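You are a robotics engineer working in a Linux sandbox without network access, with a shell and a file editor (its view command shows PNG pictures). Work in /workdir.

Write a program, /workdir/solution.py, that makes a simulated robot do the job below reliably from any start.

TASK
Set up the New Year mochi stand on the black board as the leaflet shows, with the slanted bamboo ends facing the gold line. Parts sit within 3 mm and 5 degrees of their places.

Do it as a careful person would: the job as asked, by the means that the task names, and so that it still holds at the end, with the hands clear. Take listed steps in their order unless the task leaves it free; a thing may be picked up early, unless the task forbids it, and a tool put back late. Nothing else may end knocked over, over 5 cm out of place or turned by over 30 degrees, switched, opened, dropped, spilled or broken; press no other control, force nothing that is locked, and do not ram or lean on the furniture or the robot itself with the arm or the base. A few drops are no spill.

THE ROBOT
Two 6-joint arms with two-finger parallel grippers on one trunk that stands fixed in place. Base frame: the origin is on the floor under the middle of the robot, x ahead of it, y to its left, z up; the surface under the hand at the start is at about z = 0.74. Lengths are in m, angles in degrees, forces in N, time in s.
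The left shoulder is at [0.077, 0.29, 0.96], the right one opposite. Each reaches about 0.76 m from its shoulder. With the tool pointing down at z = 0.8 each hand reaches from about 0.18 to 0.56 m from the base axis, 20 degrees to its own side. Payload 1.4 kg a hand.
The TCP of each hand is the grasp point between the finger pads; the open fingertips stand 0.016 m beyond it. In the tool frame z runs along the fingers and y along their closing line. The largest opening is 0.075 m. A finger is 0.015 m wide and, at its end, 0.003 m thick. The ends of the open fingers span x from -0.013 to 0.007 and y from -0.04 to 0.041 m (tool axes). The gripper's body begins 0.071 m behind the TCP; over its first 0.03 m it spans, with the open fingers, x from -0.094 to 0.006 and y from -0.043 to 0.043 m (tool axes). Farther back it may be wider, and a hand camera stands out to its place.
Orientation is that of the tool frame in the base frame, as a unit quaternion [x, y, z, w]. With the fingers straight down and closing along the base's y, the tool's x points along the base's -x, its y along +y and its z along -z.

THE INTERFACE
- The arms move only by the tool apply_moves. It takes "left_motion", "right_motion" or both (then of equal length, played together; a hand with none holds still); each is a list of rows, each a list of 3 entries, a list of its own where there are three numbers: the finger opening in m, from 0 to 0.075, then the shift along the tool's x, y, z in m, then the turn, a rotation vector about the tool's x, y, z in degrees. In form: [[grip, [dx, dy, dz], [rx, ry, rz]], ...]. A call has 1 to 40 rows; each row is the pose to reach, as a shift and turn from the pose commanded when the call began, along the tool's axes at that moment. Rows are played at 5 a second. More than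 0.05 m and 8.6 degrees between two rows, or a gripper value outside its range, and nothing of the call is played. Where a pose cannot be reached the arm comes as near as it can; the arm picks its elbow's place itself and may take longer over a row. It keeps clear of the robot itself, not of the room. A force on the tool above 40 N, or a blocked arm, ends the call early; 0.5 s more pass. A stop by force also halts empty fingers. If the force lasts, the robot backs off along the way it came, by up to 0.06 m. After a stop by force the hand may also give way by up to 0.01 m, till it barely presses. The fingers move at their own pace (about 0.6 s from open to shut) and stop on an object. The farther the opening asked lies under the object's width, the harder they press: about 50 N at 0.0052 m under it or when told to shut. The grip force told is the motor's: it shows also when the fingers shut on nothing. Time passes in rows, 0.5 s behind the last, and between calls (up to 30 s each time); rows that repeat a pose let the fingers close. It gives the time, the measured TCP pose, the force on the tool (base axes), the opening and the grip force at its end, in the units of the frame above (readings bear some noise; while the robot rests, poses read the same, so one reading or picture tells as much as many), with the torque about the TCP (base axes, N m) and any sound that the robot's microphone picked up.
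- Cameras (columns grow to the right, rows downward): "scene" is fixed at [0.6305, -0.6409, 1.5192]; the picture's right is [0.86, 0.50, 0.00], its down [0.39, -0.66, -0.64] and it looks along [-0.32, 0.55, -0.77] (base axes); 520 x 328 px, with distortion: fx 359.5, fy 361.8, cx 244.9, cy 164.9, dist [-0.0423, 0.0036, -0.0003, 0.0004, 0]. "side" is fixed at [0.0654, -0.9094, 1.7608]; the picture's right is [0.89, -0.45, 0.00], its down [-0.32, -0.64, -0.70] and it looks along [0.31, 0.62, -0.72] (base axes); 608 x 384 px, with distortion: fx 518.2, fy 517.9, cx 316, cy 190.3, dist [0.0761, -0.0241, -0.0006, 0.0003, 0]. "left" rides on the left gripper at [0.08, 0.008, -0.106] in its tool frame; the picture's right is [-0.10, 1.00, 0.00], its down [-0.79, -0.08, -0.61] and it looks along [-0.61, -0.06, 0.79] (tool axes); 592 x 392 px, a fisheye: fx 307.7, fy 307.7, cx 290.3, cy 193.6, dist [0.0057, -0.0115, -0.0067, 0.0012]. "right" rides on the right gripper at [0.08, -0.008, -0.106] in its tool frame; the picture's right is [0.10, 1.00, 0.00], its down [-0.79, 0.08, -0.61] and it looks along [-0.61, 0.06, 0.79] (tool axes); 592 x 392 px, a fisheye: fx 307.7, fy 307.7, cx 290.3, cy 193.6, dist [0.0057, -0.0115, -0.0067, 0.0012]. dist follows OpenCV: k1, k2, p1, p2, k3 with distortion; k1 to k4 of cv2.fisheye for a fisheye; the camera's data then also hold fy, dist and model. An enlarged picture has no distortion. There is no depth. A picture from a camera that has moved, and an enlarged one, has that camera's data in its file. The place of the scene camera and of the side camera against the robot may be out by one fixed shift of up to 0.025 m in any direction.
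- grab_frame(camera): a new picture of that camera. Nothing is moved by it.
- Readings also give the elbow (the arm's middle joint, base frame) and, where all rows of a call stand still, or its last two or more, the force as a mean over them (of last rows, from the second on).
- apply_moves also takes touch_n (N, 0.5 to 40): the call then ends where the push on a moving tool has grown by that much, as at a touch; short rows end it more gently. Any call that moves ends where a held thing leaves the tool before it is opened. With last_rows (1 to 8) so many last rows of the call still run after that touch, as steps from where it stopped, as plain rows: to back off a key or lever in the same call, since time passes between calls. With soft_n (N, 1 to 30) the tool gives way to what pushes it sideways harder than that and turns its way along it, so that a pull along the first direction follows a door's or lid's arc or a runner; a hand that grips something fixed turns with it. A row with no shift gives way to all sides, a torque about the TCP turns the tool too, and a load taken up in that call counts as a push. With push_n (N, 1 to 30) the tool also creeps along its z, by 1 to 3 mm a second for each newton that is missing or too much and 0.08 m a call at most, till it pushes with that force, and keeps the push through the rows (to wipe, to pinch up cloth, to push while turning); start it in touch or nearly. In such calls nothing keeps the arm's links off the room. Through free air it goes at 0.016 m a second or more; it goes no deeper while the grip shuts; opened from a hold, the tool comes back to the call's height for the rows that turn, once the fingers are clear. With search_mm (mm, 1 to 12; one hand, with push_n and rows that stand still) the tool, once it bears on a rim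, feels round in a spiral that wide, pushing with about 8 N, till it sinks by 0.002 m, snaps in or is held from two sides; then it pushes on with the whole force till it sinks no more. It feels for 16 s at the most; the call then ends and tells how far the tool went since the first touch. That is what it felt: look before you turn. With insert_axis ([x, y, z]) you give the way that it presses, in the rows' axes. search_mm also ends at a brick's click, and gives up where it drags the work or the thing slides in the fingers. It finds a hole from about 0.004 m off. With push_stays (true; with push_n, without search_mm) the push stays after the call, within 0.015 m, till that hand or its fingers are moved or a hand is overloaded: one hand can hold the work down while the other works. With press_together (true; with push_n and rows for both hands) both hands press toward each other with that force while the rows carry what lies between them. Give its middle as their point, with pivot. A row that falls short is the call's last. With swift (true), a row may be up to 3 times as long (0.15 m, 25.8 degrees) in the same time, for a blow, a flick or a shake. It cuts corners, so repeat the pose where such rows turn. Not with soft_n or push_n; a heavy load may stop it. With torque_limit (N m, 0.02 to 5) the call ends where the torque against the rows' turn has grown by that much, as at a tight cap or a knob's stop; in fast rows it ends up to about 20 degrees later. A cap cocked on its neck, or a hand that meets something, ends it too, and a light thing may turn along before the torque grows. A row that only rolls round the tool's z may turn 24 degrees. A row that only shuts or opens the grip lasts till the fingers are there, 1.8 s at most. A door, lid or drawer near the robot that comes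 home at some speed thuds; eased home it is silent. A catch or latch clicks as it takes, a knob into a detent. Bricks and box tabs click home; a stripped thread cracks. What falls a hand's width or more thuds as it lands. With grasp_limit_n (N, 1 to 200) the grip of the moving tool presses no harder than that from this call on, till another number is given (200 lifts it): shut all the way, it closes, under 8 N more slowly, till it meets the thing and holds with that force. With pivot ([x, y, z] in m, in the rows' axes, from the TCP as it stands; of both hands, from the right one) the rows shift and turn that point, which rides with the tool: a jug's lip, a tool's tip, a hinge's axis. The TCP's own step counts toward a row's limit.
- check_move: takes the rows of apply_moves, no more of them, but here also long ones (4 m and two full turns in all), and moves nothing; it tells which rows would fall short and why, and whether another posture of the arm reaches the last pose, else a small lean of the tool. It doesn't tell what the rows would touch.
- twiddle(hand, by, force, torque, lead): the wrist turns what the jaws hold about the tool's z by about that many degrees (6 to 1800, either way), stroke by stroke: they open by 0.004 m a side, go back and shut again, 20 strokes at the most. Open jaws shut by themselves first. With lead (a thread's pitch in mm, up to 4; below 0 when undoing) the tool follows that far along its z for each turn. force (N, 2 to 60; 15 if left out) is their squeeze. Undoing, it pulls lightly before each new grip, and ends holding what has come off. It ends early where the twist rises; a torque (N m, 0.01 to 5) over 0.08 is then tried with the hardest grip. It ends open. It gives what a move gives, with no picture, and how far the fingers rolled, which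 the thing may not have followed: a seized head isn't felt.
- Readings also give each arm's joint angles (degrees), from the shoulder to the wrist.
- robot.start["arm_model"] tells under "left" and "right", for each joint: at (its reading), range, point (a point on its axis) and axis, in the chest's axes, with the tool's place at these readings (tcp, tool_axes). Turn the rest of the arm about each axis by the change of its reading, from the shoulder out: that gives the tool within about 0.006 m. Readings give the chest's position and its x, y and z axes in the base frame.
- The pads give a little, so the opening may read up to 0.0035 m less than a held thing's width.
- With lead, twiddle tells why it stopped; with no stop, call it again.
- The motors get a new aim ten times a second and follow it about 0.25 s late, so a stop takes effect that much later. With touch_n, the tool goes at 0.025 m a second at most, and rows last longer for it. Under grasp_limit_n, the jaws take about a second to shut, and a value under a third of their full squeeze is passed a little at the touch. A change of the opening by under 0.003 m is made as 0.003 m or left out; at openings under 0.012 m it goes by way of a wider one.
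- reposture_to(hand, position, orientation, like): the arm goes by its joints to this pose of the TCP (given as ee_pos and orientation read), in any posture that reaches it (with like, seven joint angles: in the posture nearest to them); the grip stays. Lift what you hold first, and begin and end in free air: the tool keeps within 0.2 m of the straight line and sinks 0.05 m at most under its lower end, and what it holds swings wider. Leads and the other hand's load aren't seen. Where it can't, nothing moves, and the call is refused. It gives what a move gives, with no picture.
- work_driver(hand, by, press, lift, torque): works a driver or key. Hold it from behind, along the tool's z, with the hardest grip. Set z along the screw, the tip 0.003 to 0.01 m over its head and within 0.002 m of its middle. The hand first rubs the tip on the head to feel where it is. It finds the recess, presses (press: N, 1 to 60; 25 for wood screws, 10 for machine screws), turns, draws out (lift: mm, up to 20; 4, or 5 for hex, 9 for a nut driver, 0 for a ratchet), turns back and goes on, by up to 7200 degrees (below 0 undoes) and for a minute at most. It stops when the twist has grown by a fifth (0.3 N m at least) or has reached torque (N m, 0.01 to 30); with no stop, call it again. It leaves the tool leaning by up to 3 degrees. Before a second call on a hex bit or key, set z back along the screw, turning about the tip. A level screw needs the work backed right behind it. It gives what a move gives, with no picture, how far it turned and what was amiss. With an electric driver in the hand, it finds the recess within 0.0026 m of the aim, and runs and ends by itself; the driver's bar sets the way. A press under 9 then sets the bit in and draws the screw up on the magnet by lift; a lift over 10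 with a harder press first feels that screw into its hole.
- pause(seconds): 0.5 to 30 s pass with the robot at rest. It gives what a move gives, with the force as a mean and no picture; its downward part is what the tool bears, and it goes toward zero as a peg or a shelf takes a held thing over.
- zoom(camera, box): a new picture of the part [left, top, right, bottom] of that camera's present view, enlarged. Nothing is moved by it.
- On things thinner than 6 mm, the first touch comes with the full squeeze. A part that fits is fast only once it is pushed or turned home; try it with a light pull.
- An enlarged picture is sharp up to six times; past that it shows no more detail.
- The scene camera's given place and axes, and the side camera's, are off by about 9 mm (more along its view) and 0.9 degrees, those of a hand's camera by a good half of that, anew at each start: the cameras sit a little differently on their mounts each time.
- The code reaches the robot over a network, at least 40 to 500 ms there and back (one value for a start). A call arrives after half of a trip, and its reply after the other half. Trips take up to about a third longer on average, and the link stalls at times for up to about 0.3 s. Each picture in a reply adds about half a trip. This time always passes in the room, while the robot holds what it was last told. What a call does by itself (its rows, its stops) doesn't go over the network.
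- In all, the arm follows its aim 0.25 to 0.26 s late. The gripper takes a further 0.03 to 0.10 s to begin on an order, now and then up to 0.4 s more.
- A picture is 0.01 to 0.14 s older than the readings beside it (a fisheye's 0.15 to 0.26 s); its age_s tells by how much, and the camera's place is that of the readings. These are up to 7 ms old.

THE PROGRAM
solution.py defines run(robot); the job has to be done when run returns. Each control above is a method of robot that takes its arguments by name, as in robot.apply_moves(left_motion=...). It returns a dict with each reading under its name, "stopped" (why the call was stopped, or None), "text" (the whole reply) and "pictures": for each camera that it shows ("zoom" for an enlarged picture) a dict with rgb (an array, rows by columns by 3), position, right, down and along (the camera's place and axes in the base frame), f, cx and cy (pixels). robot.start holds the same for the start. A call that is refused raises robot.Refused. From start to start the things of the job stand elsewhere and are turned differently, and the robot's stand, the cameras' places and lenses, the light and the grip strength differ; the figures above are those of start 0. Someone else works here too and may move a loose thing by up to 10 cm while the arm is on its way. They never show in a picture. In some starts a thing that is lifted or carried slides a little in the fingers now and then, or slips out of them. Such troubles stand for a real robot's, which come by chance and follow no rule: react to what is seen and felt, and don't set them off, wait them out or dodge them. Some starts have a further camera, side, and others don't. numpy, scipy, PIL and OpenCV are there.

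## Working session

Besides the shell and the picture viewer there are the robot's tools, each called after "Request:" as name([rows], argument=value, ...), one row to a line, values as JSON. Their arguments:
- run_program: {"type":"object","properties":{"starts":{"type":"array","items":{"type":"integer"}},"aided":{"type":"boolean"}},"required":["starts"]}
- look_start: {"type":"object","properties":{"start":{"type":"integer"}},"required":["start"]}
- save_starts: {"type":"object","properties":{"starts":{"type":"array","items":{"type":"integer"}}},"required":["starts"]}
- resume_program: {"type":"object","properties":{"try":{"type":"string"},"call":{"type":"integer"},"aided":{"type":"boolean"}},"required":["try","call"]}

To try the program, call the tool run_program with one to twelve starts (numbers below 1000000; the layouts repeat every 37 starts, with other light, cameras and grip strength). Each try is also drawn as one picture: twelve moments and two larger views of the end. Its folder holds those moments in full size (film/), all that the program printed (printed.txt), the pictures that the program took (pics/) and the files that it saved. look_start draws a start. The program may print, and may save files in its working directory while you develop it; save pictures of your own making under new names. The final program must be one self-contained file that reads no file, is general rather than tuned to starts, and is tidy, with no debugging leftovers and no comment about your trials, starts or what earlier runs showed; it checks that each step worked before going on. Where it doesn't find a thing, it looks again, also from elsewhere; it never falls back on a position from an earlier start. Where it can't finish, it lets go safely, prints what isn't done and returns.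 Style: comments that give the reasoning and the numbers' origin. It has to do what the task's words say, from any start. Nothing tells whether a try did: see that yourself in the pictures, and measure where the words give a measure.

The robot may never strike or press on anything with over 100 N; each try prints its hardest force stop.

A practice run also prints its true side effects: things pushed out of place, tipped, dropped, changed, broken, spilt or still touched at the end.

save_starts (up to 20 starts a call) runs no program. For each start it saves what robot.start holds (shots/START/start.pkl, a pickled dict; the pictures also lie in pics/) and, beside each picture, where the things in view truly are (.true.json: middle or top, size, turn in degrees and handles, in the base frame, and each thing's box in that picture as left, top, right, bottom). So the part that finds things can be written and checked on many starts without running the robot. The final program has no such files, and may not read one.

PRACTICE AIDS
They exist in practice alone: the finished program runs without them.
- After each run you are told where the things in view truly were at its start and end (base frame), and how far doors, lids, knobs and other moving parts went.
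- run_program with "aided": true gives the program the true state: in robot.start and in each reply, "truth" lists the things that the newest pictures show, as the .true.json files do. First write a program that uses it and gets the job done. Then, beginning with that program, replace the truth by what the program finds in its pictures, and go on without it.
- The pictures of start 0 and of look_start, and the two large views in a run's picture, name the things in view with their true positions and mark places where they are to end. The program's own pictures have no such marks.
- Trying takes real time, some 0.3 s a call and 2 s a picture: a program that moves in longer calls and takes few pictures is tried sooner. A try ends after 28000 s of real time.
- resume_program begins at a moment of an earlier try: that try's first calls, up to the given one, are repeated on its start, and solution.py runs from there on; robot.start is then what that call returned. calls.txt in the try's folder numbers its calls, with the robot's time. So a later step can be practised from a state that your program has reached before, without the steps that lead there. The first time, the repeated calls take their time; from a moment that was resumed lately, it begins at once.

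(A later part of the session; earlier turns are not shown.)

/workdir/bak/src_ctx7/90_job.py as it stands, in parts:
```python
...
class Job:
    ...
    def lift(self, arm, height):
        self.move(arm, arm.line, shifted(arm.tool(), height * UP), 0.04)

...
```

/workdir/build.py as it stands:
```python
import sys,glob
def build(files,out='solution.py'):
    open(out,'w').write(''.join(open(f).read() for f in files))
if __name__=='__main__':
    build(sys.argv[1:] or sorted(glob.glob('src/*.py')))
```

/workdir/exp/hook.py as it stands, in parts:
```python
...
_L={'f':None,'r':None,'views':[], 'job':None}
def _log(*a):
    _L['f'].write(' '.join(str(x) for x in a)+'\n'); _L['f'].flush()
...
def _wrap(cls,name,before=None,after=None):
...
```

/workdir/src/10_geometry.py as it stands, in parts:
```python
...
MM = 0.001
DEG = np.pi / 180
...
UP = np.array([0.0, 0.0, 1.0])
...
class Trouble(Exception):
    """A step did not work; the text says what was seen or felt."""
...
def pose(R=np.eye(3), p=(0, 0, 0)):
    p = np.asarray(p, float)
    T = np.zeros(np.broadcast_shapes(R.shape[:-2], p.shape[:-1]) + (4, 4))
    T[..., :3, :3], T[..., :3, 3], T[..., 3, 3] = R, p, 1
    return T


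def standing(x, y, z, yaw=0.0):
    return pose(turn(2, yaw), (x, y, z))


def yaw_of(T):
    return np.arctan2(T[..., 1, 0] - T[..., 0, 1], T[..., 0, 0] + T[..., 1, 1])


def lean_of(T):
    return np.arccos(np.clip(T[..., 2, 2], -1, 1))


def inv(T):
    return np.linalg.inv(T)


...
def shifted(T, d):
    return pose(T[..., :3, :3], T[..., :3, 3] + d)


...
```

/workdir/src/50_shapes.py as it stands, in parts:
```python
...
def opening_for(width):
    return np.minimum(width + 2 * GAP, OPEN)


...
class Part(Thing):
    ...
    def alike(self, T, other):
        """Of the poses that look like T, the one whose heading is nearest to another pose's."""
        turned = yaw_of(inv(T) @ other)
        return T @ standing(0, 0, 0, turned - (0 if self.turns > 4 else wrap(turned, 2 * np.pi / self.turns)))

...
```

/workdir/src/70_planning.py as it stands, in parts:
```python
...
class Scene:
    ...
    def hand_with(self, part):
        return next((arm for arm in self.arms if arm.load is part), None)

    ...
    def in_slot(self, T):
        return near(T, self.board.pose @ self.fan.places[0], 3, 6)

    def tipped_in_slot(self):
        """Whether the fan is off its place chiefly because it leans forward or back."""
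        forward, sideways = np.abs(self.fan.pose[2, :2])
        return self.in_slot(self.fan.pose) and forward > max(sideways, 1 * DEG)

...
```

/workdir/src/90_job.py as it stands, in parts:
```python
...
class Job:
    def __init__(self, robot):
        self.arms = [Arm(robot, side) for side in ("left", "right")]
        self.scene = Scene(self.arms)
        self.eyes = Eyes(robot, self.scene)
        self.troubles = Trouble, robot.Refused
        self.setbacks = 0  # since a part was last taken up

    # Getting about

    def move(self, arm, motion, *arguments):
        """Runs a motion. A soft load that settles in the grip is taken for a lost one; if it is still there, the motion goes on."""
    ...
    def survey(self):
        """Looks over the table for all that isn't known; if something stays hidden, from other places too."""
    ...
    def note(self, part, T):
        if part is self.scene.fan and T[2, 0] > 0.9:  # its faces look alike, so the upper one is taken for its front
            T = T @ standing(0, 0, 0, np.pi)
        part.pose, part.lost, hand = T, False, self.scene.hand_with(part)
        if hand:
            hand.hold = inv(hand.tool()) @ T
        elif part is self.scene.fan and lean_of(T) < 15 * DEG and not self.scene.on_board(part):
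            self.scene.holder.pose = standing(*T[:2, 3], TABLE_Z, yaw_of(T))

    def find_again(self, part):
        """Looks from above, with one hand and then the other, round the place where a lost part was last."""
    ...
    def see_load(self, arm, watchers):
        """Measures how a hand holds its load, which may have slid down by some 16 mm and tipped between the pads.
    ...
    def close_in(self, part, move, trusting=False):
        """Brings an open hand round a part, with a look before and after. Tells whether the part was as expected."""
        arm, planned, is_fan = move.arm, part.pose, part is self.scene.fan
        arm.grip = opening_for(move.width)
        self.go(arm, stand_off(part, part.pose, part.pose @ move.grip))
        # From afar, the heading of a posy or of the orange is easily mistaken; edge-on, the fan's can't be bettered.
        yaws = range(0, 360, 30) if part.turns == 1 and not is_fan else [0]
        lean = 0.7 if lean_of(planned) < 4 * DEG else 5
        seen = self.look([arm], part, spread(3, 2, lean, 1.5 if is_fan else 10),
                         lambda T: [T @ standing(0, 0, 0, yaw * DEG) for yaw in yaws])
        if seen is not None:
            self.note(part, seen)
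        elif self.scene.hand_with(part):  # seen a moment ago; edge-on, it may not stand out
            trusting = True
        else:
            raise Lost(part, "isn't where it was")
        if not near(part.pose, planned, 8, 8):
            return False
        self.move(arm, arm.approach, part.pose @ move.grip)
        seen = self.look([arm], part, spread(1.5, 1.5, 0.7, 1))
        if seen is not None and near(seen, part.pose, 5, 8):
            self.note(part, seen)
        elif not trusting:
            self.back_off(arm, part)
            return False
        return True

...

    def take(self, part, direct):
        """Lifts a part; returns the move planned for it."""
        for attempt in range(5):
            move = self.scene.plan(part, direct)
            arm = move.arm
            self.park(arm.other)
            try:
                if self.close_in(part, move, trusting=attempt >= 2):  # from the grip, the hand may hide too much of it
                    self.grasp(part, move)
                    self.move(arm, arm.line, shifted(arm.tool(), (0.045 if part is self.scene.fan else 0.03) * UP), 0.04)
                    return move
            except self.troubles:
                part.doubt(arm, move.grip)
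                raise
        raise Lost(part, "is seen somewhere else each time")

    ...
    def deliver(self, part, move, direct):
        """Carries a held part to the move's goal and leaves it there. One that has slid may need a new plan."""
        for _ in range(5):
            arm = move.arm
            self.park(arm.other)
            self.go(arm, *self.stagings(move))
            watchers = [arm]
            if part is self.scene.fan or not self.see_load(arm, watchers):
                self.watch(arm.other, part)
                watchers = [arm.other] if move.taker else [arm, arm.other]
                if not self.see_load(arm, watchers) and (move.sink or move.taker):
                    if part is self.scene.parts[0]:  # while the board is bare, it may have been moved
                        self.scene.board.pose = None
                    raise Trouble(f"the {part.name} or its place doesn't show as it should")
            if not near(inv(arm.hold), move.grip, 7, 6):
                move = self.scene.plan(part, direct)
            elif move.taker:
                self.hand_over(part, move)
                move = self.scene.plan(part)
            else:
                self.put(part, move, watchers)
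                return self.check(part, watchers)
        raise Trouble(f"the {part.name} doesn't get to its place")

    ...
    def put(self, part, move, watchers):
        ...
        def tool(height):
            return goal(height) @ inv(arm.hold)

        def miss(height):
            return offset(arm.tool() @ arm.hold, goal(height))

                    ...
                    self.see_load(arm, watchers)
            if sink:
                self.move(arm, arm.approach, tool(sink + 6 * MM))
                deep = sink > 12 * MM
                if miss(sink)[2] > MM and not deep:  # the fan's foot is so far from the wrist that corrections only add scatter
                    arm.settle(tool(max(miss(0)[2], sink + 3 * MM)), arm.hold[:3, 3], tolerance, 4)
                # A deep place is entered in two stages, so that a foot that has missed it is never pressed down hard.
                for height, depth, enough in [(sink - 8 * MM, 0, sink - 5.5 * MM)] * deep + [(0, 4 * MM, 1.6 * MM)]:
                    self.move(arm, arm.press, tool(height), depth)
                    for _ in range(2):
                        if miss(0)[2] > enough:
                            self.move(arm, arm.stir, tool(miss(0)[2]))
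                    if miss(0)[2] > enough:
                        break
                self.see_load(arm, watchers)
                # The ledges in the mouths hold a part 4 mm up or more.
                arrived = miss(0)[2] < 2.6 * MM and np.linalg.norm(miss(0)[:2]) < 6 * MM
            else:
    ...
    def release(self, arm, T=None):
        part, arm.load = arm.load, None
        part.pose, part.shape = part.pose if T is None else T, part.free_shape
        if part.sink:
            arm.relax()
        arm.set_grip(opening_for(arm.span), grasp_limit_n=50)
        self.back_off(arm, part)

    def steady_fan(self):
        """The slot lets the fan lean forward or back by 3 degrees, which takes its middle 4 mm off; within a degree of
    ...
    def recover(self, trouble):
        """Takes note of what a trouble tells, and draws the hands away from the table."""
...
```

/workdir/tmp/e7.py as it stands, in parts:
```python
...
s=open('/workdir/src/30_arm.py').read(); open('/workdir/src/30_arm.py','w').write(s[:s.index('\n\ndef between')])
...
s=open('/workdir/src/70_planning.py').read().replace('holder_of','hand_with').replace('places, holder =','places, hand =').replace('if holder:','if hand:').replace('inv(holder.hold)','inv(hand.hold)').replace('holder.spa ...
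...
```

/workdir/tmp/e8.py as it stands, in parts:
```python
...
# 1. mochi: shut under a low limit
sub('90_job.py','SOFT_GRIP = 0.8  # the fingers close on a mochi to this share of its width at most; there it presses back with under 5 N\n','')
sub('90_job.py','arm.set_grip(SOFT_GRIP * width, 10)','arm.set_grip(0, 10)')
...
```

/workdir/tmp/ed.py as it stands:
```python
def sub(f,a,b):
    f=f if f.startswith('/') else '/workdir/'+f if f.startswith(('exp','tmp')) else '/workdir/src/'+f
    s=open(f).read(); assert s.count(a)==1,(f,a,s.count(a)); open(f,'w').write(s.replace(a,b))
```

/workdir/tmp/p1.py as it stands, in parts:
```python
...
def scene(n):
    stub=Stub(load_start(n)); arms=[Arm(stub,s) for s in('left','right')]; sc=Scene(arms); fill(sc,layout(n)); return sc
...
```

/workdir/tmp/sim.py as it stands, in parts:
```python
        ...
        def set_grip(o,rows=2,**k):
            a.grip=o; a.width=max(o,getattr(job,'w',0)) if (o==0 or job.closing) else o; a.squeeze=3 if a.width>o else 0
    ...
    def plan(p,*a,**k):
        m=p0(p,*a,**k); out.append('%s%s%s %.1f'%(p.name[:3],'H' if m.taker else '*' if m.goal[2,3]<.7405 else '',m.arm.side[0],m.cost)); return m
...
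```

```bash
cd /workdir && export PYTHONPATH=$PYTHONPATH:/workdir/tmp && ls runs | cut -d_ -f1 | uniq -c | tail -8; for d in runs/03[0-3]_*; do echo -n "$d: "; awk '/^PLAN fan/{f=1} /^PLAN posy/{f=0} /^INSPECT/{printf "I "; f=0} /NOTE steady/{printf "S"; f=1} /^PLAN fan/{printf "P"} /MISPLACED fan/{printf "%s ", $3} /^TROUBLE/{if(f)printf "!"}' $d/log.txt; echo; done
```

```text
      6 028
      4 029
      4 030
      6 031
      6 032
      8 033
      6 034
      6 035
runs/030_start114: 
runs/030_start118: 
runs/030_start48: 
runs/030_start81: 
runs/031_start38: PP1.34 P0.94 P0.43 P0.69 P0.71 P0.80 
runs/031_start42: 
runs/031_start44: P1.12 P0.66 P0.67 P0.88 P0.75 P0.51 
runs/031_start47: P0.97 P1.09 P1.22 P0.94 P1.53 P0.89 
runs/031_start48: PP1.37 P1.11 P0.45 P0.28 P!P0.38 
runs/031_start49: P1.49 P1.17 P0.69 P0.88 P1.02 P0.81 
runs/032_start37: P0.28 1.67 S0.23 P0.78 1.27 S0.55 P0.37 1.58 S0.90 P0.29 1.11 S0.42 
runs/032_start38: PP1.18 S1.06 P0.32 1.65 S!P1.04 S0.57 P0.85 S1.58 
runs/032_start44: P1.27 S0.92 P0.58 1.53 S0.89 P0.49 1.24 S0.71 P0.46 1.52 S0.74 
runs/032_start47: P0.37 1.26 S0.36 P0.43 1.32 S1.08 P0.44 1.26 S0.30 P0.72 1.35 S0.78 
runs/032_start48: PP1.23 S0.35 P!P0.38 1.42 S0.40 P0.35 1.28 S0.37 
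runs/032_start49: P0.09 1.03 S1.31 P1.82 S1.43 P1.15 1.30 S0.34 P0.25 1.95 S0.26 
runs/033_start11: PP0.99 S0.83 P!P1.06 S0.51 I 0.61 
runs/033_start13: PP1.47 P0.42 I 0.52 
runs/033_start14: P0.90 S0.72 P0.15 I 1.19 0.69 
runs/033_start15: PP1.35 S0.77 !!!!!!!!!!!!!!!!!!!!!!!!
runs/033_start17: PP1.44 P1.23 S0.90 S0.66 I 0.69 
runs/033_start19: P!P0.99 S0.82 S0.32 I 0.73 
runs/033_start6: PP1.32 P1.06 S0.78 S0.77 P1.27 P0.12 I 0.11 
runs/033_start7: P0.68 S0.77 S1.40 S0.70 P0.71 S0.78 I 0.97 
```

```bash
cd /workdir && export PYTHONPATH=$PYTHONPATH:/workdir/tmp && cat > tmp/e20.py <<'EOF'
from ed import sub
sub('90_job.py','''        if part is self.scene.fan and T[2, 0] > 0.9:  # its faces look alike, so the upper one is taken for its front
            T = T @ standing(0, 0, 0, np.pi)
        part.pose, part.lost, hand = T, False, self.scene.hand_with(part)
''','''        hand = self.scene.hand_with(part)
        # The fan's faces look alike. Its front is taken to be the upper one where it lies, the nearer one where it stands.
        if part is self.scene.fan and (T[2, 0] > 0.9 or not hand and lean_of(T) < 15 * DEG and T[0, 0] < 0):
            T = T @ standing(0, 0, 0, np.pi)
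        part.pose, part.lost = T, False
''')
sub('90_job.py','''        elif self.scene.hand_with(part):  # seen a moment ago; edge-on, it may not stand out
            trusting = True
''','''        elif self.scene.hand_with(part) or is_fan and self.scene.in_slot(planned) and not self.setbacks:
            trusting = True  # seen a moment ago; edge-on, it may not stand out
''')
sub('90_job.py','''    def take(self, part, direct):
''','''    def lift(self, arm):
        """A fan that leans jams in its slot and would take the board along, so it is stood up and tried with a short pull."""
        part, start, height = arm.load, arm.tool(), 0.03
        if part is self.scene.fan and self.scene.in_slot(part.pose):
            upright = standing(*part.pose[:3, 3], yaw_of(part.pose)) @ inv(arm.hold)
            for T in upright, shifted(upright, 14 * MM * UP):
                self.move(arm, arm.line, T, 0.012)
            if (arm.tool() - start)[2, 3] < 6 * MM:
                self.move(arm, arm.line, upright, 0.012)
                self.release(arm)
                raise Trouble("the fan jams in its slot")
        elif part is self.scene.fan:
            height = 0.045
        self.move(arm, arm.line, shifted(arm.tool(), height * UP), 0.04)

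    def take(self, part, direct):
''')
sub('90_job.py','''                    self.move(arm, arm.line, shifted(arm.tool(), (0.045 if part is self.scene.fan else 0.03) * UP), 0.04)
''','''                    self.lift(arm)
''')
sub('90_job.py','''                    self.move(arm, arm.press, tool(height), depth)
''','''                    self.move(arm, arm.press, shifted(tool(height), (self.aside * (deep and height == 0), 0, 0)), depth)
''')
sub('90_job.py','''                self.see_load(arm, watchers)
                # The ledges in the mouths hold a part 4 mm up or more.
                arrived = miss(0)[2] < 2.6 * MM and np.linalg.norm(miss(0)[:2]) < 6 * MM
''','''                felt = miss(0)[2]
                self.see_load(arm, watchers)
                # The ledges in the mouths hold a part 4 mm up or more.
                arrived = max(felt, miss(0)[2]) < 2.6 * MM and np.linalg.norm(miss(0)[:2]) < 6 * MM
''')
sub('90_job.py','''        self.setbacks = 0  # since a part was last taken up
''','''        self.setbacks = 0  # since a part was last taken up
        self.aside = -2.5 * MM
''')
sub('90_job.py','''        arm.set_grip(opening_for(arm.span), grasp_limit_n=50)
''','''        arm.set_grip(opening_for(arm.span) + 6 * MM * (part is self.scene.fan), grasp_limit_n=50)  # room for it to lean
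''')
EOF
python3 tmp/e20.py && cat > exp/x9.py <<'EOF'

def _work(job):
    sc=job.scene; job.survey(); sc.due=lambda:sc.fan; fan=sc.fan; rng=np.random.default_rng(int(sc.board.pose[1,3]*1e4)%1000); c=int(rng.integers(3))
    for i in range(9):
        try:
            held=sc.hand_with(fan)
            if fan.lost and fan.pose is not None and not held: job.find_again(fan)
            if fan.pose is None or sc.board.pose is None: break
            if i and not held:
                fan.doubts=rng.uniform(0,1.2,fan.doubts.shape)+1.0*(lean_of(-fan.grips)<45*DEG)+rng.uniform(0,1,(2,1))
            job.aside=_ASIDES[(c+i)%len(_ASIDES)]*MM
            _log('  RELEASE','A%.1f'%(job.aside/MM))
            job.deliver(fan,sc.plan(fan,True) if held else job.take(fan,True),True)
            if fan.miss>0.67 and sc.tipped_in_slot() and rng.uniform()<0.6:
                job.steady_fan(); _log('  STEADIED %.1f'%(-fan.pose[2,0]/DEG))
        except job.troubles as t:
            with contextlib.suppress(*job.troubles): job.recover(t)
    return ['experiment']
_ASIDES=(-2,-4,2.5)
Job.work=_work
_wrap(Job,'note',after=lambda r,s,p,T:p is s.scene.fan and s.scene.in_slot(T) and _log('  LEAN %.1f %.1f'%(-T[2,0]/DEG,T[2,1]/DEG),[(t['tilt'],np.round((np.array(t['centre'])[:2]-_L['B'][:2,3])/MM-(66,0)).tolist()) for t in _L['r'].truth or [] if t['name']=='paper fan' and 'B' in _L]))
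EOF
cat > tmp/h9.py <<'EOF'
import glob,re,sys,collections
R=collections.defaultdict(list)
for d in sorted(sum([glob.glob('runs/%s_*'%r) for r in sys.argv[1].split(',')],[])):
    out=[]; rel=False; how=None; st=False
    for l in open(d+'/log.txt'):
        m=re.search(r'\[(\S+) (\S+) (\S+) \|',l)
        if l.startswith('PLAN fan') and 'handover' not in l: out.append('\n  %s%s'%(l.split()[4][0],l.split()[7])); side=l.split()[4][0]
        if l.startswith('TROUBLE'): out.append('!! '+l.strip()[8:60])
        if l.startswith('  over'): out.append('(%s,%s)'%(m[1],m[2]))
        if l.startswith('  press'): out.append('p%.0f'%float(m[3]))
        if l.startswith('  stir'): out.append('s%.0f'%float(m[3]))
        if 'RELEASE' in l: how=l.split()[1]; st=False
        if 'NOTE steady' in l: out.append('STEADY'); st=True
        if 'SEATED' in l: held=l.split('|')[1].split()[1]; out.append('%s[x%s lean %s]'%(how,m[1],held)); rel=True
        m=re.match(r'  LEAN (\S+) (\S+) \[\((\S+),',l)
        if m and rel: out.append('=> %s/%s (%s)'%(m[1],m[2],m[3])); rel=False; R[how].append('%s%s>%s'%(side,held,m[1]))
        elif m and st: out.append('%s(%s)'%(m[1],m[3]))
    if len(sys.argv)>2: print(d[5:],' '.join(out))
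for k,v in R.items(): print(k,' '.join(v))
EOF
python3 build.py src/*.py exp/hook.py exp/x9.py && timeout 500 python3 tmp/sim.py 6 | tail -5
```

```text
6 0 10s/267s pedl 2.2 | disl 0.1 | larr 0.8 | smar 0.6 | orar 0.6 | fanHr 3.0 | face 0.24 | fanl 0.4 | face 0.82 | pos*r 1.8 | posr 0.6 | posl 0.7 OK
```

Request:
run_program(starts=[85,93,80,87,89,75], aided=true)

```text
start 85: the program ran to its end; ended at 673 s after 440 calls; force stops 0; side effects: none; picture: runs/036_start85/film.png
truly, at the start (base frame, m): wooden pedestal middle [0.371, 0.409, 0.764], turned -151.0 degrees; offering dish middle [0.452, 0.243, 0.753], turned -99.0 degrees; large round mochi middle [0.449, -0.218, 0.751], turned -18.0 degrees; small round mochi middle [0.533, -0.242, 0.749], turned 176.0 degrees; little orange middle [0.475, -0.371, 0.752], turned -43.0 degrees; paper fan middle [0.637, -0.271, 0.827], turned -95.0 degrees; bamboo posy middle [0.369, 0.022, 0.791], turned -75.0 degrees; bamboo posy middle [0.546, -0.368, 0.791], turned 27.0 degrees; teacup lid middle [0.37, -0.64, 0.755], turned 90.0 degrees; blue teacup middle [0.34, -0.75, 0.773], turned 90.0 degrees; lacquer board middle [0.508, 0.005, 0.756], turned -90.0 degrees; wooden saucer middle [0.47, -0.73, 0.748], turned 90.0 degrees
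truly, at the end (base frame, m): wooden pedestal middle [0.371, 0.409, 0.764], turned -151.0 degrees; offering dish middle [0.452, 0.243, 0.753], turned -99.0 degrees; large round mochi middle [0.449, -0.218, 0.751], turned -18.0 degrees; small round mochi middle [0.533, -0.242, 0.749], turned 176.0 degrees; little orange middle [0.475, -0.371, 0.752], turned -43.0 degrees; paper fan middle [0.567, 0.005, 0.825], turned -91.0 degrees; bamboo posy middle [0.369, 0.022, 0.791], turned -75.0 degrees; bamboo posy middle [0.546, -0.368, 0.791], turned 27.0 degrees; lacquer board middle [0.508, 0.005, 0.756], turned -90.0 degrees; mochi stand leaflet middle [0.709, 0.114, 0.873], turned -87.0 degrees; stone holder middle [0.638, -0.272, 0.757], turned -94.0 degrees
experiment

start 93: the program ran to its end; ended at 568 s after 390 calls; force stops 0; side effects: none; picture: runs/036_start93/film.png
truly, at the start (base frame, m): wooden pedestal middle [0.327, 0.243, 0.764], turned 4.0 degrees; offering dish middle [0.606, 0.38, 0.753], turned 158.0 degrees; large round mochi middle [0.322, 0.14, 0.751], turned -56.0 degrees; small round mochi middle [0.338, -0.137, 0.749], turned -169.0 degrees; little orange middle [0.32, 0.043, 0.752], turned 102.0 degrees; paper fan middle [0.51, -0.204, 0.827], turned -89.0 degrees; bamboo posy middle [0.362, 0.338, 0.791], turned -89.0 degrees; bamboo posy middle [0.406, -0.073, 0.791], turned 74.0 degrees; lacquer board middle [0.458, 0.105, 0.756], turned -90.0 degrees; stone holder middle [0.512, -0.204, 0.757], turned -89.0 degrees; thumb nut middle [0.352, 0.735, 0.749], turned 90.0 degrees; wooden pusher middle [0.442, 0.715, 0.768], turned 90.0 degrees; mochi stand leaflet middle [0.686, 0.025, 0.873], turned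 -91.0 degrees
truly, at the end (base frame, m): wooden pedestal middle [0.327, 0.243, 0.764], turned 4.0 degrees; offering dish middle [0.606, 0.38, 0.753], turned 158.0 degrees; large round mochi middle [0.322, 0.14, 0.751], turned -56.0 degrees; small round mochi middle [0.338, -0.137, 0.749], turned -169.0 degrees; little orange middle [0.32, 0.043, 0.752], turned 102.0 degrees; paper fan middle [0.516, 0.105, 0.825], turned -92.0 degrees; bamboo posy middle [0.362, 0.338, 0.791], turned -89.0 degrees; bamboo posy middle [0.406, -0.073, 0.791], turned 74.0 degrees; mochi stand leaflet middle [0.686, 0.025, 0.873], turned -91.0 degrees; lacquer board middle [0.458, 0.105, 0.756], turned -90.0 degrees; stone holder middle [0.512, -0.204, 0.757], turned -88.0 degrees
experiment

start 80: the program ran to its end; ended at 712 s after 415 calls; force stops 0; side effects: none; picture: runs/036_start80/film.png
truly, at the start (base frame, m): wooden pedestal middle [0.661, 0.287, 0.764], turned 32.0 degrees; offering dish middle [0.501, 0.283, 0.753], turned -164.0 degrees; large round mochi middle [0.44, -0.165, 0.751], turned 65.0 degrees; small round mochi middle [0.388, -0.258, 0.749], turned -166.0 degrees; little orange middle [0.513, -0.262, 0.752], turned -115.0 degrees; paper fan middle [0.583, -0.213, 0.827], turned -91.0 degrees; bamboo posy middle [0.347, 0.165, 0.791], turned 78.0 degrees; bamboo posy middle [0.385, -0.036, 0.791], turned -135.0 degrees; lacquer board middle [0.508, 0.055, 0.756], turned -90.0 degrees; stone holder middle [0.584, -0.213, 0.757], turned -91.0 degrees
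truly, at the end (base frame, m): wooden pedestal middle [0.661, 0.287, 0.764], turned 32.0 degrees; offering dish middle [0.501, 0.283, 0.753], turned -164.0 degrees; large round mochi middle [0.44, -0.165, 0.751], turned 65.0 degrees; small round mochi middle [0.388, -0.258, 0.749], turned -166.0 degrees; little orange middle [0.513, -0.262, 0.752], turned -115.0 degrees; paper fan middle [0.565, 0.055, 0.825], turned -90.0 degrees; bamboo posy middle [0.347, 0.165, 0.791], turned 78.0 degrees; bamboo posy middle [0.385, -0.036, 0.791], turned -135.0 degrees; lacquer board middle [0.508, 0.055, 0.756], turned -90.0 degrees; stone holder middle [0.585, -0.213, 0.757], turned -91.0 degrees; mochi stand leaflet middle [0.746, 0.013, 0.873], turned -96.0 degrees
experiment

start 87: the program ran to its end; ended at 782 s after 452 calls; force stops 0; side effects: none; picture: runs/036_start87/film.png
truly, at the start (base frame, m): wooden pedestal middle [0.316, 0.277, 0.764], turned 127.0 degrees; offering dish middle [0.45, 0.198, 0.753], turned 125.0 degrees; large round mochi middle [0.301, -0.304, 0.751], turned 75.0 degrees; small round mochi middle [0.32, -0.409, 0.749], turned -70.0 degrees; little orange middle [0.333, -0.037, 0.752], turned 16.0 degrees; paper fan middle [0.603, -0.324, 0.827], turned -57.0 degrees; bamboo posy middle [0.3, 0.151, 0.791], turned 113.0 degrees; bamboo posy middle [0.521, -0.295, 0.791], turned 55.0 degrees; lacquer board middle [0.458, -0.045, 0.756], turned -90.0 degrees; mochi stand leaflet middle [0.663, 0.007, 0.873], turned -92.0 degrees
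truly, at the end (base frame, m): wooden pedestal middle [0.316, 0.277, 0.764], turned 127.0 degrees; offering dish middle [0.45, 0.198, 0.753], turned 125.0 degrees; large round mochi middle [0.301, -0.304, 0.751], turned 75.0 degrees; small round mochi middle [0.32, -0.409, 0.749], turned -70.0 degrees; little orange middle [0.333, -0.037, 0.752], turned 16.0 degrees; paper fan middle [0.518, -0.044, 0.825], turned -92.0 degrees; bamboo posy middle [0.3, 0.151, 0.791], turned 113.0 degrees; bamboo posy middle [0.521, -0.295, 0.791], turned 55.0 degrees; mochi stand leaflet middle [0.663, 0.007, 0.873], turned -92.0 degrees; lacquer board middle [0.458, -0.045, 0.756], turned -90.0 degrees; stone holder middle [0.605, -0.323, 0.757], turned -57.0 degrees
experiment

start 89: the program ran to its end; ended at 418 s after 204 calls; force stops 0; side effects: ny fan is still touched; picture: runs/036_start89/film.png
truly, at the start (base frame, m): wooden pedestal middle [0.426, 0.079, 0.764], turned -175.0 degrees; offering dish middle [0.603, 0.241, 0.753], turned 93.0 degrees; large round mochi middle [0.396, -0.083, 0.751], turned 135.0 degrees; small round mochi middle [0.417, -0.235, 0.749], turned 96.0 degrees; little orange middle [0.399, -0.164, 0.752], turned -119.0 degrees; paper fan middle [0.613, -0.335, 0.827], turned -122.0 degrees; bamboo posy middle [0.502, 0.085, 0.791], turned -70.0 degrees; bamboo posy middle [0.528, -0.43, 0.791], turned 63.0 degrees; thumb nut middle [0.452, 0.535, 0.749], turned 90.0 degrees; lacquer board middle [0.558, -0.095, 0.756], turned -90.0 degrees; thumb nut middle [0.452, 0.615, 0.749], turned 90.0 degrees; wooden pusher middle [0.542, 0.515, 0.768], turned 90.0 degrees; wooden pusher middle [0.542, 0.6, 0.768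], turned 90.0 degrees; stone holder middle [0.614, -0.336, 0.757], turned -122.0 degrees; wooden pusher middle [0.622, 0.565, 0.768], turned 90.0 degrees
truly, at the end (base frame, m): wooden pedestal middle [0.426, 0.079, 0.764], turned -175.0 degrees; offering dish middle [0.603, 0.241, 0.753], turned 93.0 degrees; large round mochi middle [0.396, -0.083, 0.751], turned 135.0 degrees; small round mochi middle [0.417, -0.235, 0.749], turned 96.0 degrees; little orange middle [0.399, -0.164, 0.752], turned -119.0 degrees; paper fan middle [0.628, -0.098, 0.886], turned -91.0 degrees; bamboo posy middle [0.502, 0.085, 0.791], turned -70.0 degrees; bamboo posy middle [0.528, -0.43, 0.791], turned 63.0 degrees; lacquer board middle [0.558, -0.095, 0.756], turned -90.0 degrees; mochi stand leaflet middle [0.806, -0.087, 0.873], turned -91.0 degrees; stone holder middle [0.614, -0.336, 0.757], turned -122.0 degrees
experiment

start 75: the program ran to its end; ended at 784 s after 369 calls; force stops 0; side effects: none; picture: runs/036_start75/film.png
truly, at the start (base frame, m): wooden pedestal middle [0.379, 0.03, 0.764], turned 28.0 degrees; offering dish middle [0.535, 0.331, 0.753], turned 95.0 degrees; large round mochi middle [0.506, -0.322, 0.751], turned -127.0 degrees; small round mochi middle [0.472, -0.138, 0.749], turned -167.0 degrees; little orange middle [0.35, 0.127, 0.752], turned 64.0 degrees; paper fan middle [0.583, -0.207, 0.827], turned -90.0 degrees; bamboo posy middle [0.408, 0.388, 0.791], turned 28.0 degrees; bamboo posy middle [0.377, -0.094, 0.791], turned -167.0 degrees; teacup lid middle [0.37, -0.59, 0.755], turned 90.0 degrees; blue teacup middle [0.34, -0.7, 0.773], turned 90.0 degrees; lacquer board middle [0.508, 0.055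, 0.756], turned -90.0 degrees; wooden saucer middle [0.47, -0.68, 0.748], turned 90.0 degrees; stone holder middle [0.584, -0.207, 0.757], turned -90.0 degrees
truly, at the end (base frame, m): wooden pedestal middle [0.379, 0.03, 0.764], turned 28.0 degrees; offering dish middle [0.535, 0.331, 0.753], turned 95.0 degrees; large round mochi middle [0.506, -0.322, 0.751], turned -127.0 degrees; small round mochi middle [0.472, -0.138, 0.749], turned -167.0 degrees; little orange middle [0.35, 0.127, 0.752], turned 64.0 degrees; paper fan middle [0.57, 0.055, 0.825], turned -89.0 degrees; bamboo posy middle [0.408, 0.388, 0.791], turned 28.0 degrees; bamboo posy middle [0.377, -0.094, 0.791], turned -167.0 degrees; lacquer board middle [0.508, 0.055, 0.756], turned -90.0 degrees; mochi stand leaflet middle [0.766, 0.028, 0.873], turned -92.0 degrees; stone holder middle [0.584, -0.207, 0.757], turned -90.0 degrees
experiment
```

```bash
cd /workdir && export PYTHONPATH=$PYTHONPATH:/workdir/tmp && python3 tmp/h9.py 036 v | cut -c1-230
```

```text
036_start75 
  l51/10 (-2.0,-1.2) p8 p0 A-2.0[x-0.8 lean -0.0] => -0.1/0.7 (1) 
  l54/17 (0.6,2.1) p12 s7 p1 A-4.0[x-0.7 lean -0.5] => 0.4/-0.0 (0) 
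  r69/23 (0.6,-0.4) p11 p0 A2.5[x0.2 lean -0.6] => -1.2/-1.5 (2) 
  l51/16 (0.0,-2.1) p15 s6 p1 A-2.0[x-1.0 lean -0.2] => -0.0/3.2 (3) 
  r73/22 (-4.1,0.2) p13 s8 p2 s-1 A-4.0[x-0.4 lean -0.5] => -1.5/-0.0 (2) 
  l55/18 (-1.0,-1.0) p9 p1 A2.5[x-0.1 lean 0.7] => 0.8/-0.1 (1) 
  l55/18 (-0.5,1.1) p16 s8 p1 A-2.0[x-0.7 lean 0.1] => -0.1/-0.0 (0) 
  l50/15 (-4.1,1.0) p17 s12 s5 p0 A-4.0[x-0.9 lean -0.3] => -3.1/-0.1 (3) 
  l50/18 (-1.5,-0.5) p16 s6 p1 A2.5[x-0.3 lean 1.1] => 1.4/0.1 (2)
036_start80 
  r60/55 (0.8,0.2) p15 s10 p5 s1 A-4.0[x0.6 lean 0.1] => -3.0/-0.0 (3) 
  l65/18 (-1.8,2.6) p12 s3 p4 s0 A2.5[x0.4 lean -0.4] => -0.1/-0.4 (0) 
  l60/59 (0.2,-1.7) p16 s11 p1 A-2.0[x-0.8 lean 0.1] => 3.3/-0.1 (3) 
  l56/60 (-0.5,-0.0) p15 s10 p4 s0 A-4.0[x-0.8 lean 0.1] => 3.3/-0.1 (3) STEADY 3.3(3) 3.5(3) 3.2(3) 3.2(3) 2.5(2) 1.5(2) 0.5(1) 0.3(0) 
  l59/60 (0.3,-1.4) p11 p0 A2.5[x-0.1 lean 0.4] => 0.8/-0.1 (1) 
  l59/59 (-0.5,-0.7) p10 p2 s-0 A-2.0[x-0.8 lean 0.2] => -3.1/-0.1 (3) 
  r69/24 (-1.3,-0.6) p15 s17 s16 (-0.0,1.5) p20 s15 s10 p5 s6 s7 (-1.0,-0.1) p10 p2 s-1 A-4.0[x-0.6 lean -0.2] => -0.8/-0.0 (1) 
  r60/53 (-0.1,-0.4) p8 p-2 A2.5[x0.1 lean -0.0] => -0.1/3.0 (3) 
  l60/56 (1.8,-0.4) p15 s11 p0 A-2.0[x-0.8 lean -0.2] => -2.2/-0.1 (2)
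036_start85 
  l65/43 (1.6,-1.0) p9 p-0 A-2.0[x0.1 lean -0.5] => 3.0/0.2 (3) STEADY 3.0(3) 3.1(3) 3.1(3) 3.1(3) 2.2(2) 1.3(1) 0.0(0) 0.5(0) 
  r69/23 (-0.9,0.4) p9 p2 s1 A-4.0[x-0.3 lean -0.9] => -1.0/0.1 (1) 
  l64/25 (-6.7,0.1) p16 s10 p0 A2.5[x0.1 lean 0.7] => 1.0/0.0 (1) 
  l69/20 (-1.0,0.2) p15 s9 p0 A-2.0[x0.5 lean -1.0] => -1.4/0.1 (1) 
  l64/26 (0.0,-0.1) p15 s8 p1 A-4.0[x0.3 lean -1.2] => -0.3/-0.2 (2) 
  r64/27 (0.4,0.4) p18 s11 p1 A2.5[x0.6 lean -0.3] => 0.1/0.6 (1) 
  l64/24 (-0.1,-0.4) p15 s9 p0 A-2.0[x0.0 lean -0.6] => -0.9/0.2 (1) 
  l59/29 (0.4,2.2) p17 s10 p1 A-4.0[x-0.0 lean -0.7] => -3.2/0.2 (3) STEADY -3.0(3) -3.2(3) -3.2(3) -1.9(2) -0.7(1) 1.3(1) 1.2(1) 
  r65/27 (0.0,-0.1) p7 p3 s1 A2.5[x-0.6 lean 0.1] => -0.6/0.1 (1)
036_start87 
  r60/48 (-0.5,0.2) p16 s14 s11 p2 s1 A-2.0[x0.2 lean 0.3] => 0.0/0.0 (0) 
  l49/42 (-3.1,-2.3) p16 s9 p-1 A-4.0[x-0.2 lean -0.5] => 0.3/-0.1 (0) 
  l45/41 (0.9,0.3) p7 p-0 A2.5[x0.1 lean 0.4] => -2.6/-0.2 (3) STEADY -3.2(3) -3.2(3) -3.2(3) -2.1(2) -1.1(1) 2.6(3) 2.8(3) 
  l49/36 (-0.3,-2.1) p6 p0 A-2.0[x0.2 lean -0.9] => -2.2/-0.0 (3) STEADY -2.5(3) -2.6(3) -2.6(3) -1.4(1) -0.1(0) -0.1(0) 
  l54/36 (-0.7,-0.0) p12 p-1 A-4.0[x-0.0 lean -0.8] => -0.4/0.1 (1) 
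  r45/35 (1.1,-2.9) p12 s6 p0 A2.5[x-0.5 lean 0.4] => -0.7/0.2 (1) 
  l49/42 (-3.1,-1.3) p14 s8 p1 A-2.0[x0.1 lean -0.5] => 0.2/0.2 (0) 
  r45/35 (2.0,-2.2) p10 p0 A-4.0[x-0.5 lean -0.7] => -1.5/0.2 (2) 
  l44/42 (-0.1,0.1) p15 s10 p-1 A2.5[x0.2 lean 0.3] => -2.7/-0.1 (3) STEADY -2.6(3) -2.6(3) -2.7(3) -1.7(2) -0.2(0) -0.1(0)
036_start89 
  r60/57 (-1.7,-0.6) p11 p4 s-0 A-4.0[x-0.1 lean -0.1] => -3.1/-0.1 (3) STEADY 
  l70/39 (-0.3,2.2) p14 s8 p-1 A2.5[x0.2 lean 0.3] => -3.2/0.1 (3) STEADY -3.0(3) -3.2(3) -2.5(3) -2.5(2) -1.3(1) 0.0(0) 0.3(0) 
  l59/16 (0.7,-4.7) p15 s11 p2 s-0 A-2.0[x-0.1 lean 0.3] => 0.1/-2.8 (3) 
  r59/64 !! @193 t393 the left arm: no clear way 
  r58/67 !! @195 t397 the left arm: no clear way 
  r58/67 !! @197 t402 the left arm: no clear way 
  r59/67 !! @199 t406 the left arm: no clear way 
  r58/67 !! @201 t411 the left arm: no clear way 
  r58/67 !! @203 t415 the left arm: no clear way
036_start93 
  r60/38 (0.4,-0.2) p14 s9 p-0 A2.5[x0.9 lean -0.0] => -0.2/0.1 (0) 
  r60/38 (-1.0,1.2) p9 p0 A-2.0[x-0.4 lean -0.5] => -0.0/0.0 (0) 
  l44/25 (0.0,2.9) p10 p2 s1 A-4.0[x0.5 lean -0.6] => -0.0/-0.1 (0) 
  l50/27 (-0.3,2.7) p11 p2 s1 A2.5[x0.1 lean -0.7] => -3.0/-0.1 (3) 
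  r54/43 (-1.7,1.6) p11 p1 A-2.0[x-0.6 lean -0.3] => -1.4/0.6 (3) STEADY -3.1(3) -3.2(3) -2.2(2) -0.5(1) 0.0(0) -2.2(2) 
  r55/43 (0.3,0.9) p9 p1 A-4.0[x-0.5 lean -1.2] => -1.2/0.0 (1) 
  r50/39 (2.4,0.7) p10 p1 A2.5[x-0.2 lean 0.4] => 0.1/0.1 (0) 
  r60/38 (0.4,0.1) p11 p0 A-2.0[x-0.6 lean -0.1] => 0.2/-0.2 (0) 
  r59/40 (-1.1,0.5) p10 p0 A-4.0[x-0.4 lean -1.0] => -1.1/0.1 (1)
A-2.0 l-0.0>-0.1 l-0.2>-0.0 l0.1>-0.1 l0.1>3.3 l0.2>-3.1 l-0.2>-2.2 l-0.5>3.0 l-1.0>-1.4 l-0.6>-0.9 r0.3>0.0 l-0.9>-2.2 l-0.5>0.2 l0.3>0.1 r-0.5>-0.0 r-0.3>-1.4 r-0.1>0.2
A-4.0 l-0.5>0.4 r-0.5>-1.5 l-0.3>-3.1 r0.1>-3.0 l0.1>3.3 r-0.2>-0.8 r-0.9>-1.0 l-1.2>-0.3 l-0.7>-3.2 l-0.5>0.3 l-0.8>-0.4 r-0.7>-1.5 r-0.1>-3.1 l-0.6>-0.0 r-1.2>-1.2 r-1.0>-1.1
A2.5 r-0.6>-1.2 l0.7>0.8 l1.1>1.4 l-0.4>-0.1 l0.4>0.8 r-0.0>-0.1 l0.7>1.0 r-0.3>0.1 r0.1>-0.6 l0.4>-2.6 r0.4>-0.7 l0.3>-2.7 l0.3>-3.2 r-0.0>-0.2 l-0.7>-3.0 r0.4>0.1
```

```bash
cd /workdir && tail -62 runs/036_start89/log.txt | cut -c1-170 | head -48; grep -n -A8 "SEATED" runs/036_start75/log.txt | sed -n '41,50p' | cut -c1-170; grep -n -A8 "SEATED" runs/036_start80/log.txt | sed -n '71,80p' | cut -c1-170
```

```text
  measure fan @143 t287 q0.96 n269 [-0.4 0.1 -0.1 | -0.2 0.0 0.1] est-truth 0.5 0.7 z0.3 yaw 0.1 lean 0.3/0
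  LEAN 0.3 -0.1 [(0, [-0.0, 0.0])]
  approach @144 t294 [-1.2 0.5 -2.7 | 0.4 0.4 -0.2]
  board True q0.87 n315 seen [-0.4 0.7 0.2 | 0.0 0.0 -0.1] drift [0.2 -0.4 -0.2 | -0.0 -0.0 0.0]
  measure fan @146 t294 q0.95 n123 [0.1 -0.8 0.3 | 0.1 -0.0 -0.1] est-truth 0.7 -0.3 z0.6 yaw 0.0 lean 0.3/0
  LEAN 0.3 0.1 [(0, [-0.0, 0.0])]
  nudge [0.2 0.2 -0.1 | 0.0 0.3 -0.3]
  grip @148 t298 0.0 -> 8.8 mm 54.7 N
  watch @153 t314 right face 0.17
  board True q0.98 n193 seen [-0.4 -0.3 0.7 | 0.0 0.2 0.1] drift [0.4 0.3 -0.7 | -0.0 -0.2 -0.1]
  board True q0.93 n345 seen [3.8 -0.7 0.3 | 0.1 -0.1 -0.3] drift [-1.3 0.8 -0.2 | -0.0 -0.1 0.2]
  measure fan @157 t314 q0.98 n276 [-0.1 0.6 -0.1 | 0.2 -0.1 0.3] est-truth -0.7 0.5 z1.6 yaw 0.2 lean 1.2/1
  board False q1.00 n55 seen [0.0 0.8 -0.9 | 0.1 -0.1 -0.0] drift [0.4 0.3 -0.7 | -0.0 -0.2 -0.1]
  board True q0.93 n349 seen [-1.7 -0.1 -0.2 | 0.0 0.1 -0.0] drift [0.2 0.7 -0.0 | -0.0 -0.1 0.2]
  measure fan @161 t319 q0.97 n229 [0.5 0.2 1.0 | -0.1 0.1 -0.0] est-truth 0.3 1.9 z1.4 yaw 0.4 lean 1.4/1
  board True q1.00 n99 seen [-0.1 0.7 -0.6 | 0.0 -0.0 0.1] drift [0.4 -0.5 -0.1 | -0.0 -0.1 -0.2]
  board True q0.93 n342 seen [-0.1 0.1 -0.1 | -0.1 0.1 0.0] drift [0.2 0.5 -0.0 | 0.0 -0.2 0.2]
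  measure fan @166 t323 q0.96 n281 [-0.5 -0.2 -1.0 | 0.1 -0.0 -0.1] est-truth -0.2 0.8 z1.3 yaw -0.2 lean 0.7/1
  approach @167 t329 [0.7 -2.3 2.7 | -0.9 -0.3 -0.2]
  over [0.7 -4.7 25.8 | -0.9 -0.3 -0.2]
  press @168 t333 [0.7 -1.2 14.7 | 0.3 -0.5 -0.2]
  stir @169 t340 [-0.0 -0.6 10.6 | -0.3 0.3 -0.5]
  press @170 t343 [-0.9 -0.5 1.8 | -0.5 -0.1 0.2]
  stir @171 t349 [-0.1 -0.1 -0.5 | 0.3 0.0 -0.3]
  board True q0.87 n310 seen [0.4 0.4 -0.4 | -0.0 -0.1 -0.1] drift [-0.0 -0.6 0.0 | 0.0 -0.0 -0.1]
  board True q0.99 n189 seen [0.3 0.0 0.4 | 0.1 -0.2 -0.0] drift [0.0 0.3 -0.4 | -0.1 -0.0 0.2]
  measure fan @175 t349 q0.97 n237 [-0.0 -0.0 -0.0 | -0.0 0.1 -0.2] est-truth -0.2 0.3 z0.6 yaw -0.3 lean 0.4/0
  LEAN 0.3 0.2 [(0, [-0.0, -1.0])]
  SEATED [-0.1 0.8 -0.2 | 0.2 0.3 -0.3]
  grip @177 t355 30.0 -> 30.0 mm 0.0 N
  board False q0.00 n0 seen [0.0 0.0 0.0 | 0.0 0.0 0.0] drift [-0.0 -0.6 0.0 | 0.0 -0.0 -0.1]
  board True q0.93 n329 seen [0.1 -0.1 -0.0 | -0.0 0.2 -0.0] drift [-0.1 0.4 -0.3 | -0.1 -0.2 0.2]
  measure fan @181 t360 q0.97 n298 [0.0 1.1 -0.1 | -2.8 0.2 -0.1] est-truth -0.2 0.9 z2.7 yaw -0.2 lean 2.8/3
  LEAN 0.1 -2.8 [(3, [-0.0, 3.0])]
  MISPLACED fan 1.33
  RELEASE A-4.0
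PLAN fan @181 t360 right cost 1.8 59/64  > 59/65 goal [66.0, 0.0, -16.0] 
  board False q0.00 n0 seen [0.0 0.0 0.0 | 0.0 0.0 0.0] drift [0.0 0.0 0.0 | 0.0 0.0 0.0]
  measure fan @185 t373 q0.97 n259 [0.9 0.1 0.5 | 0.1 0.1 0.0] est-truth 0.8 0.8 z3.2 yaw -0.1 lean 2.7/3
  LEAN 0.2 -2.7 [(3, [-0.0, 3.0])]
  approach @186 t380 [-0.4 -1.3 -1.2 | 0.0 0.2 0.1]
  board True q0.86 n269 seen [0.1 -0.1 -0.1 | 0.1 -0.3 0.0] drift [-0.4 0.4 0.3 | -0.0 0.5 -0.1]
  measure fan @188 t380 q0.96 n121 [0.4 0.1 -0.9 | -0.0 0.2 0.1] est-truth 1.4 1.0 z2.3 yaw -0.1 lean 2.8/3
  LEAN 0.4 -2.7 [(3, [-0.0, 3.0])]
  grip @189 t384 0.0 -> 8.8 mm 55.0 N
TROUBLE @193 t393 the left arm: no clear way
  RELEASE A2.5
PLAN fan @194 t395 right cost 0.2 58/67 held > 59/66 goal [66.0, 0.0, -16.0] 
177:  SEATED [-0.4 1.1 0.3 | 0.2 -0.5 0.1]
178-  grip @214 t472 23.0 -> 23.0 mm 0.0 N
179-  board False q0.00 n0 seen [0.0 0.0 0.0 | 0.0 0.0 0.0] drift [-0.4 0.6 0.5 | 0.3 0.1 0.1]
180-  board True q0.97 n129 seen [-0.0 0.0 0.0 | -0.0 -0.0 -0.1] drift [-0.9 -0.3 0.5 | -0.2 -0.2 -0.1]
181-  measure fan @218 t475 q0.90 n299 [0.1 1.1 -0.2 | -0.0 -1.5 0.0] est-truth -0.0 1.1 z0.6 yaw 0.0 lean 1.5/2
182-  LEAN -1.5 -0.0 [(2, [-2.0, 0.0])]
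183-  MISPLACED fan 0.71
184-  RELEASE A2.5
185-PLAN fan @218 t475 left cost 1.3 55/18  > 54/17 goal [66.0, 0.0, -16.0] 
--
334:  SEATED [0.1 0.2 -0.3 | -0.3 -0.0 0.0]
335-  grip @375 t645 30.0 -> 30.0 mm 0.1 N
336-  board False q0.00 n0 seen [0.0 0.0 0.0 | 0.0 0.0 0.0] drift [-0.1 0.3 0.0 | 0.0 0.0 0.0]
337-  board True q0.95 n351 seen [0.1 -0.1 0.1 | -0.0 -0.0 0.0] drift [0.0 0.8 0.0 | -0.0 -0.1 0.1]
338-  measure fan @379 t649 q0.96 n297 [0.6 -0.8 -0.0 | 3.0 -0.1 0.0] est-truth 0.6 -0.8 z2.8 yaw 0.1 lean 3.0/3
339-  LEAN -0.1 3.0 [(3, [-0.0, -4.0])]
340-  MISPLACED fan 1.42
341-  RELEASE A-2.0
342-PLAN fan @379 t649 left cost 1.5 60/56  > 59/59 goal [66.0, -0.0, -16.0] 
--
```

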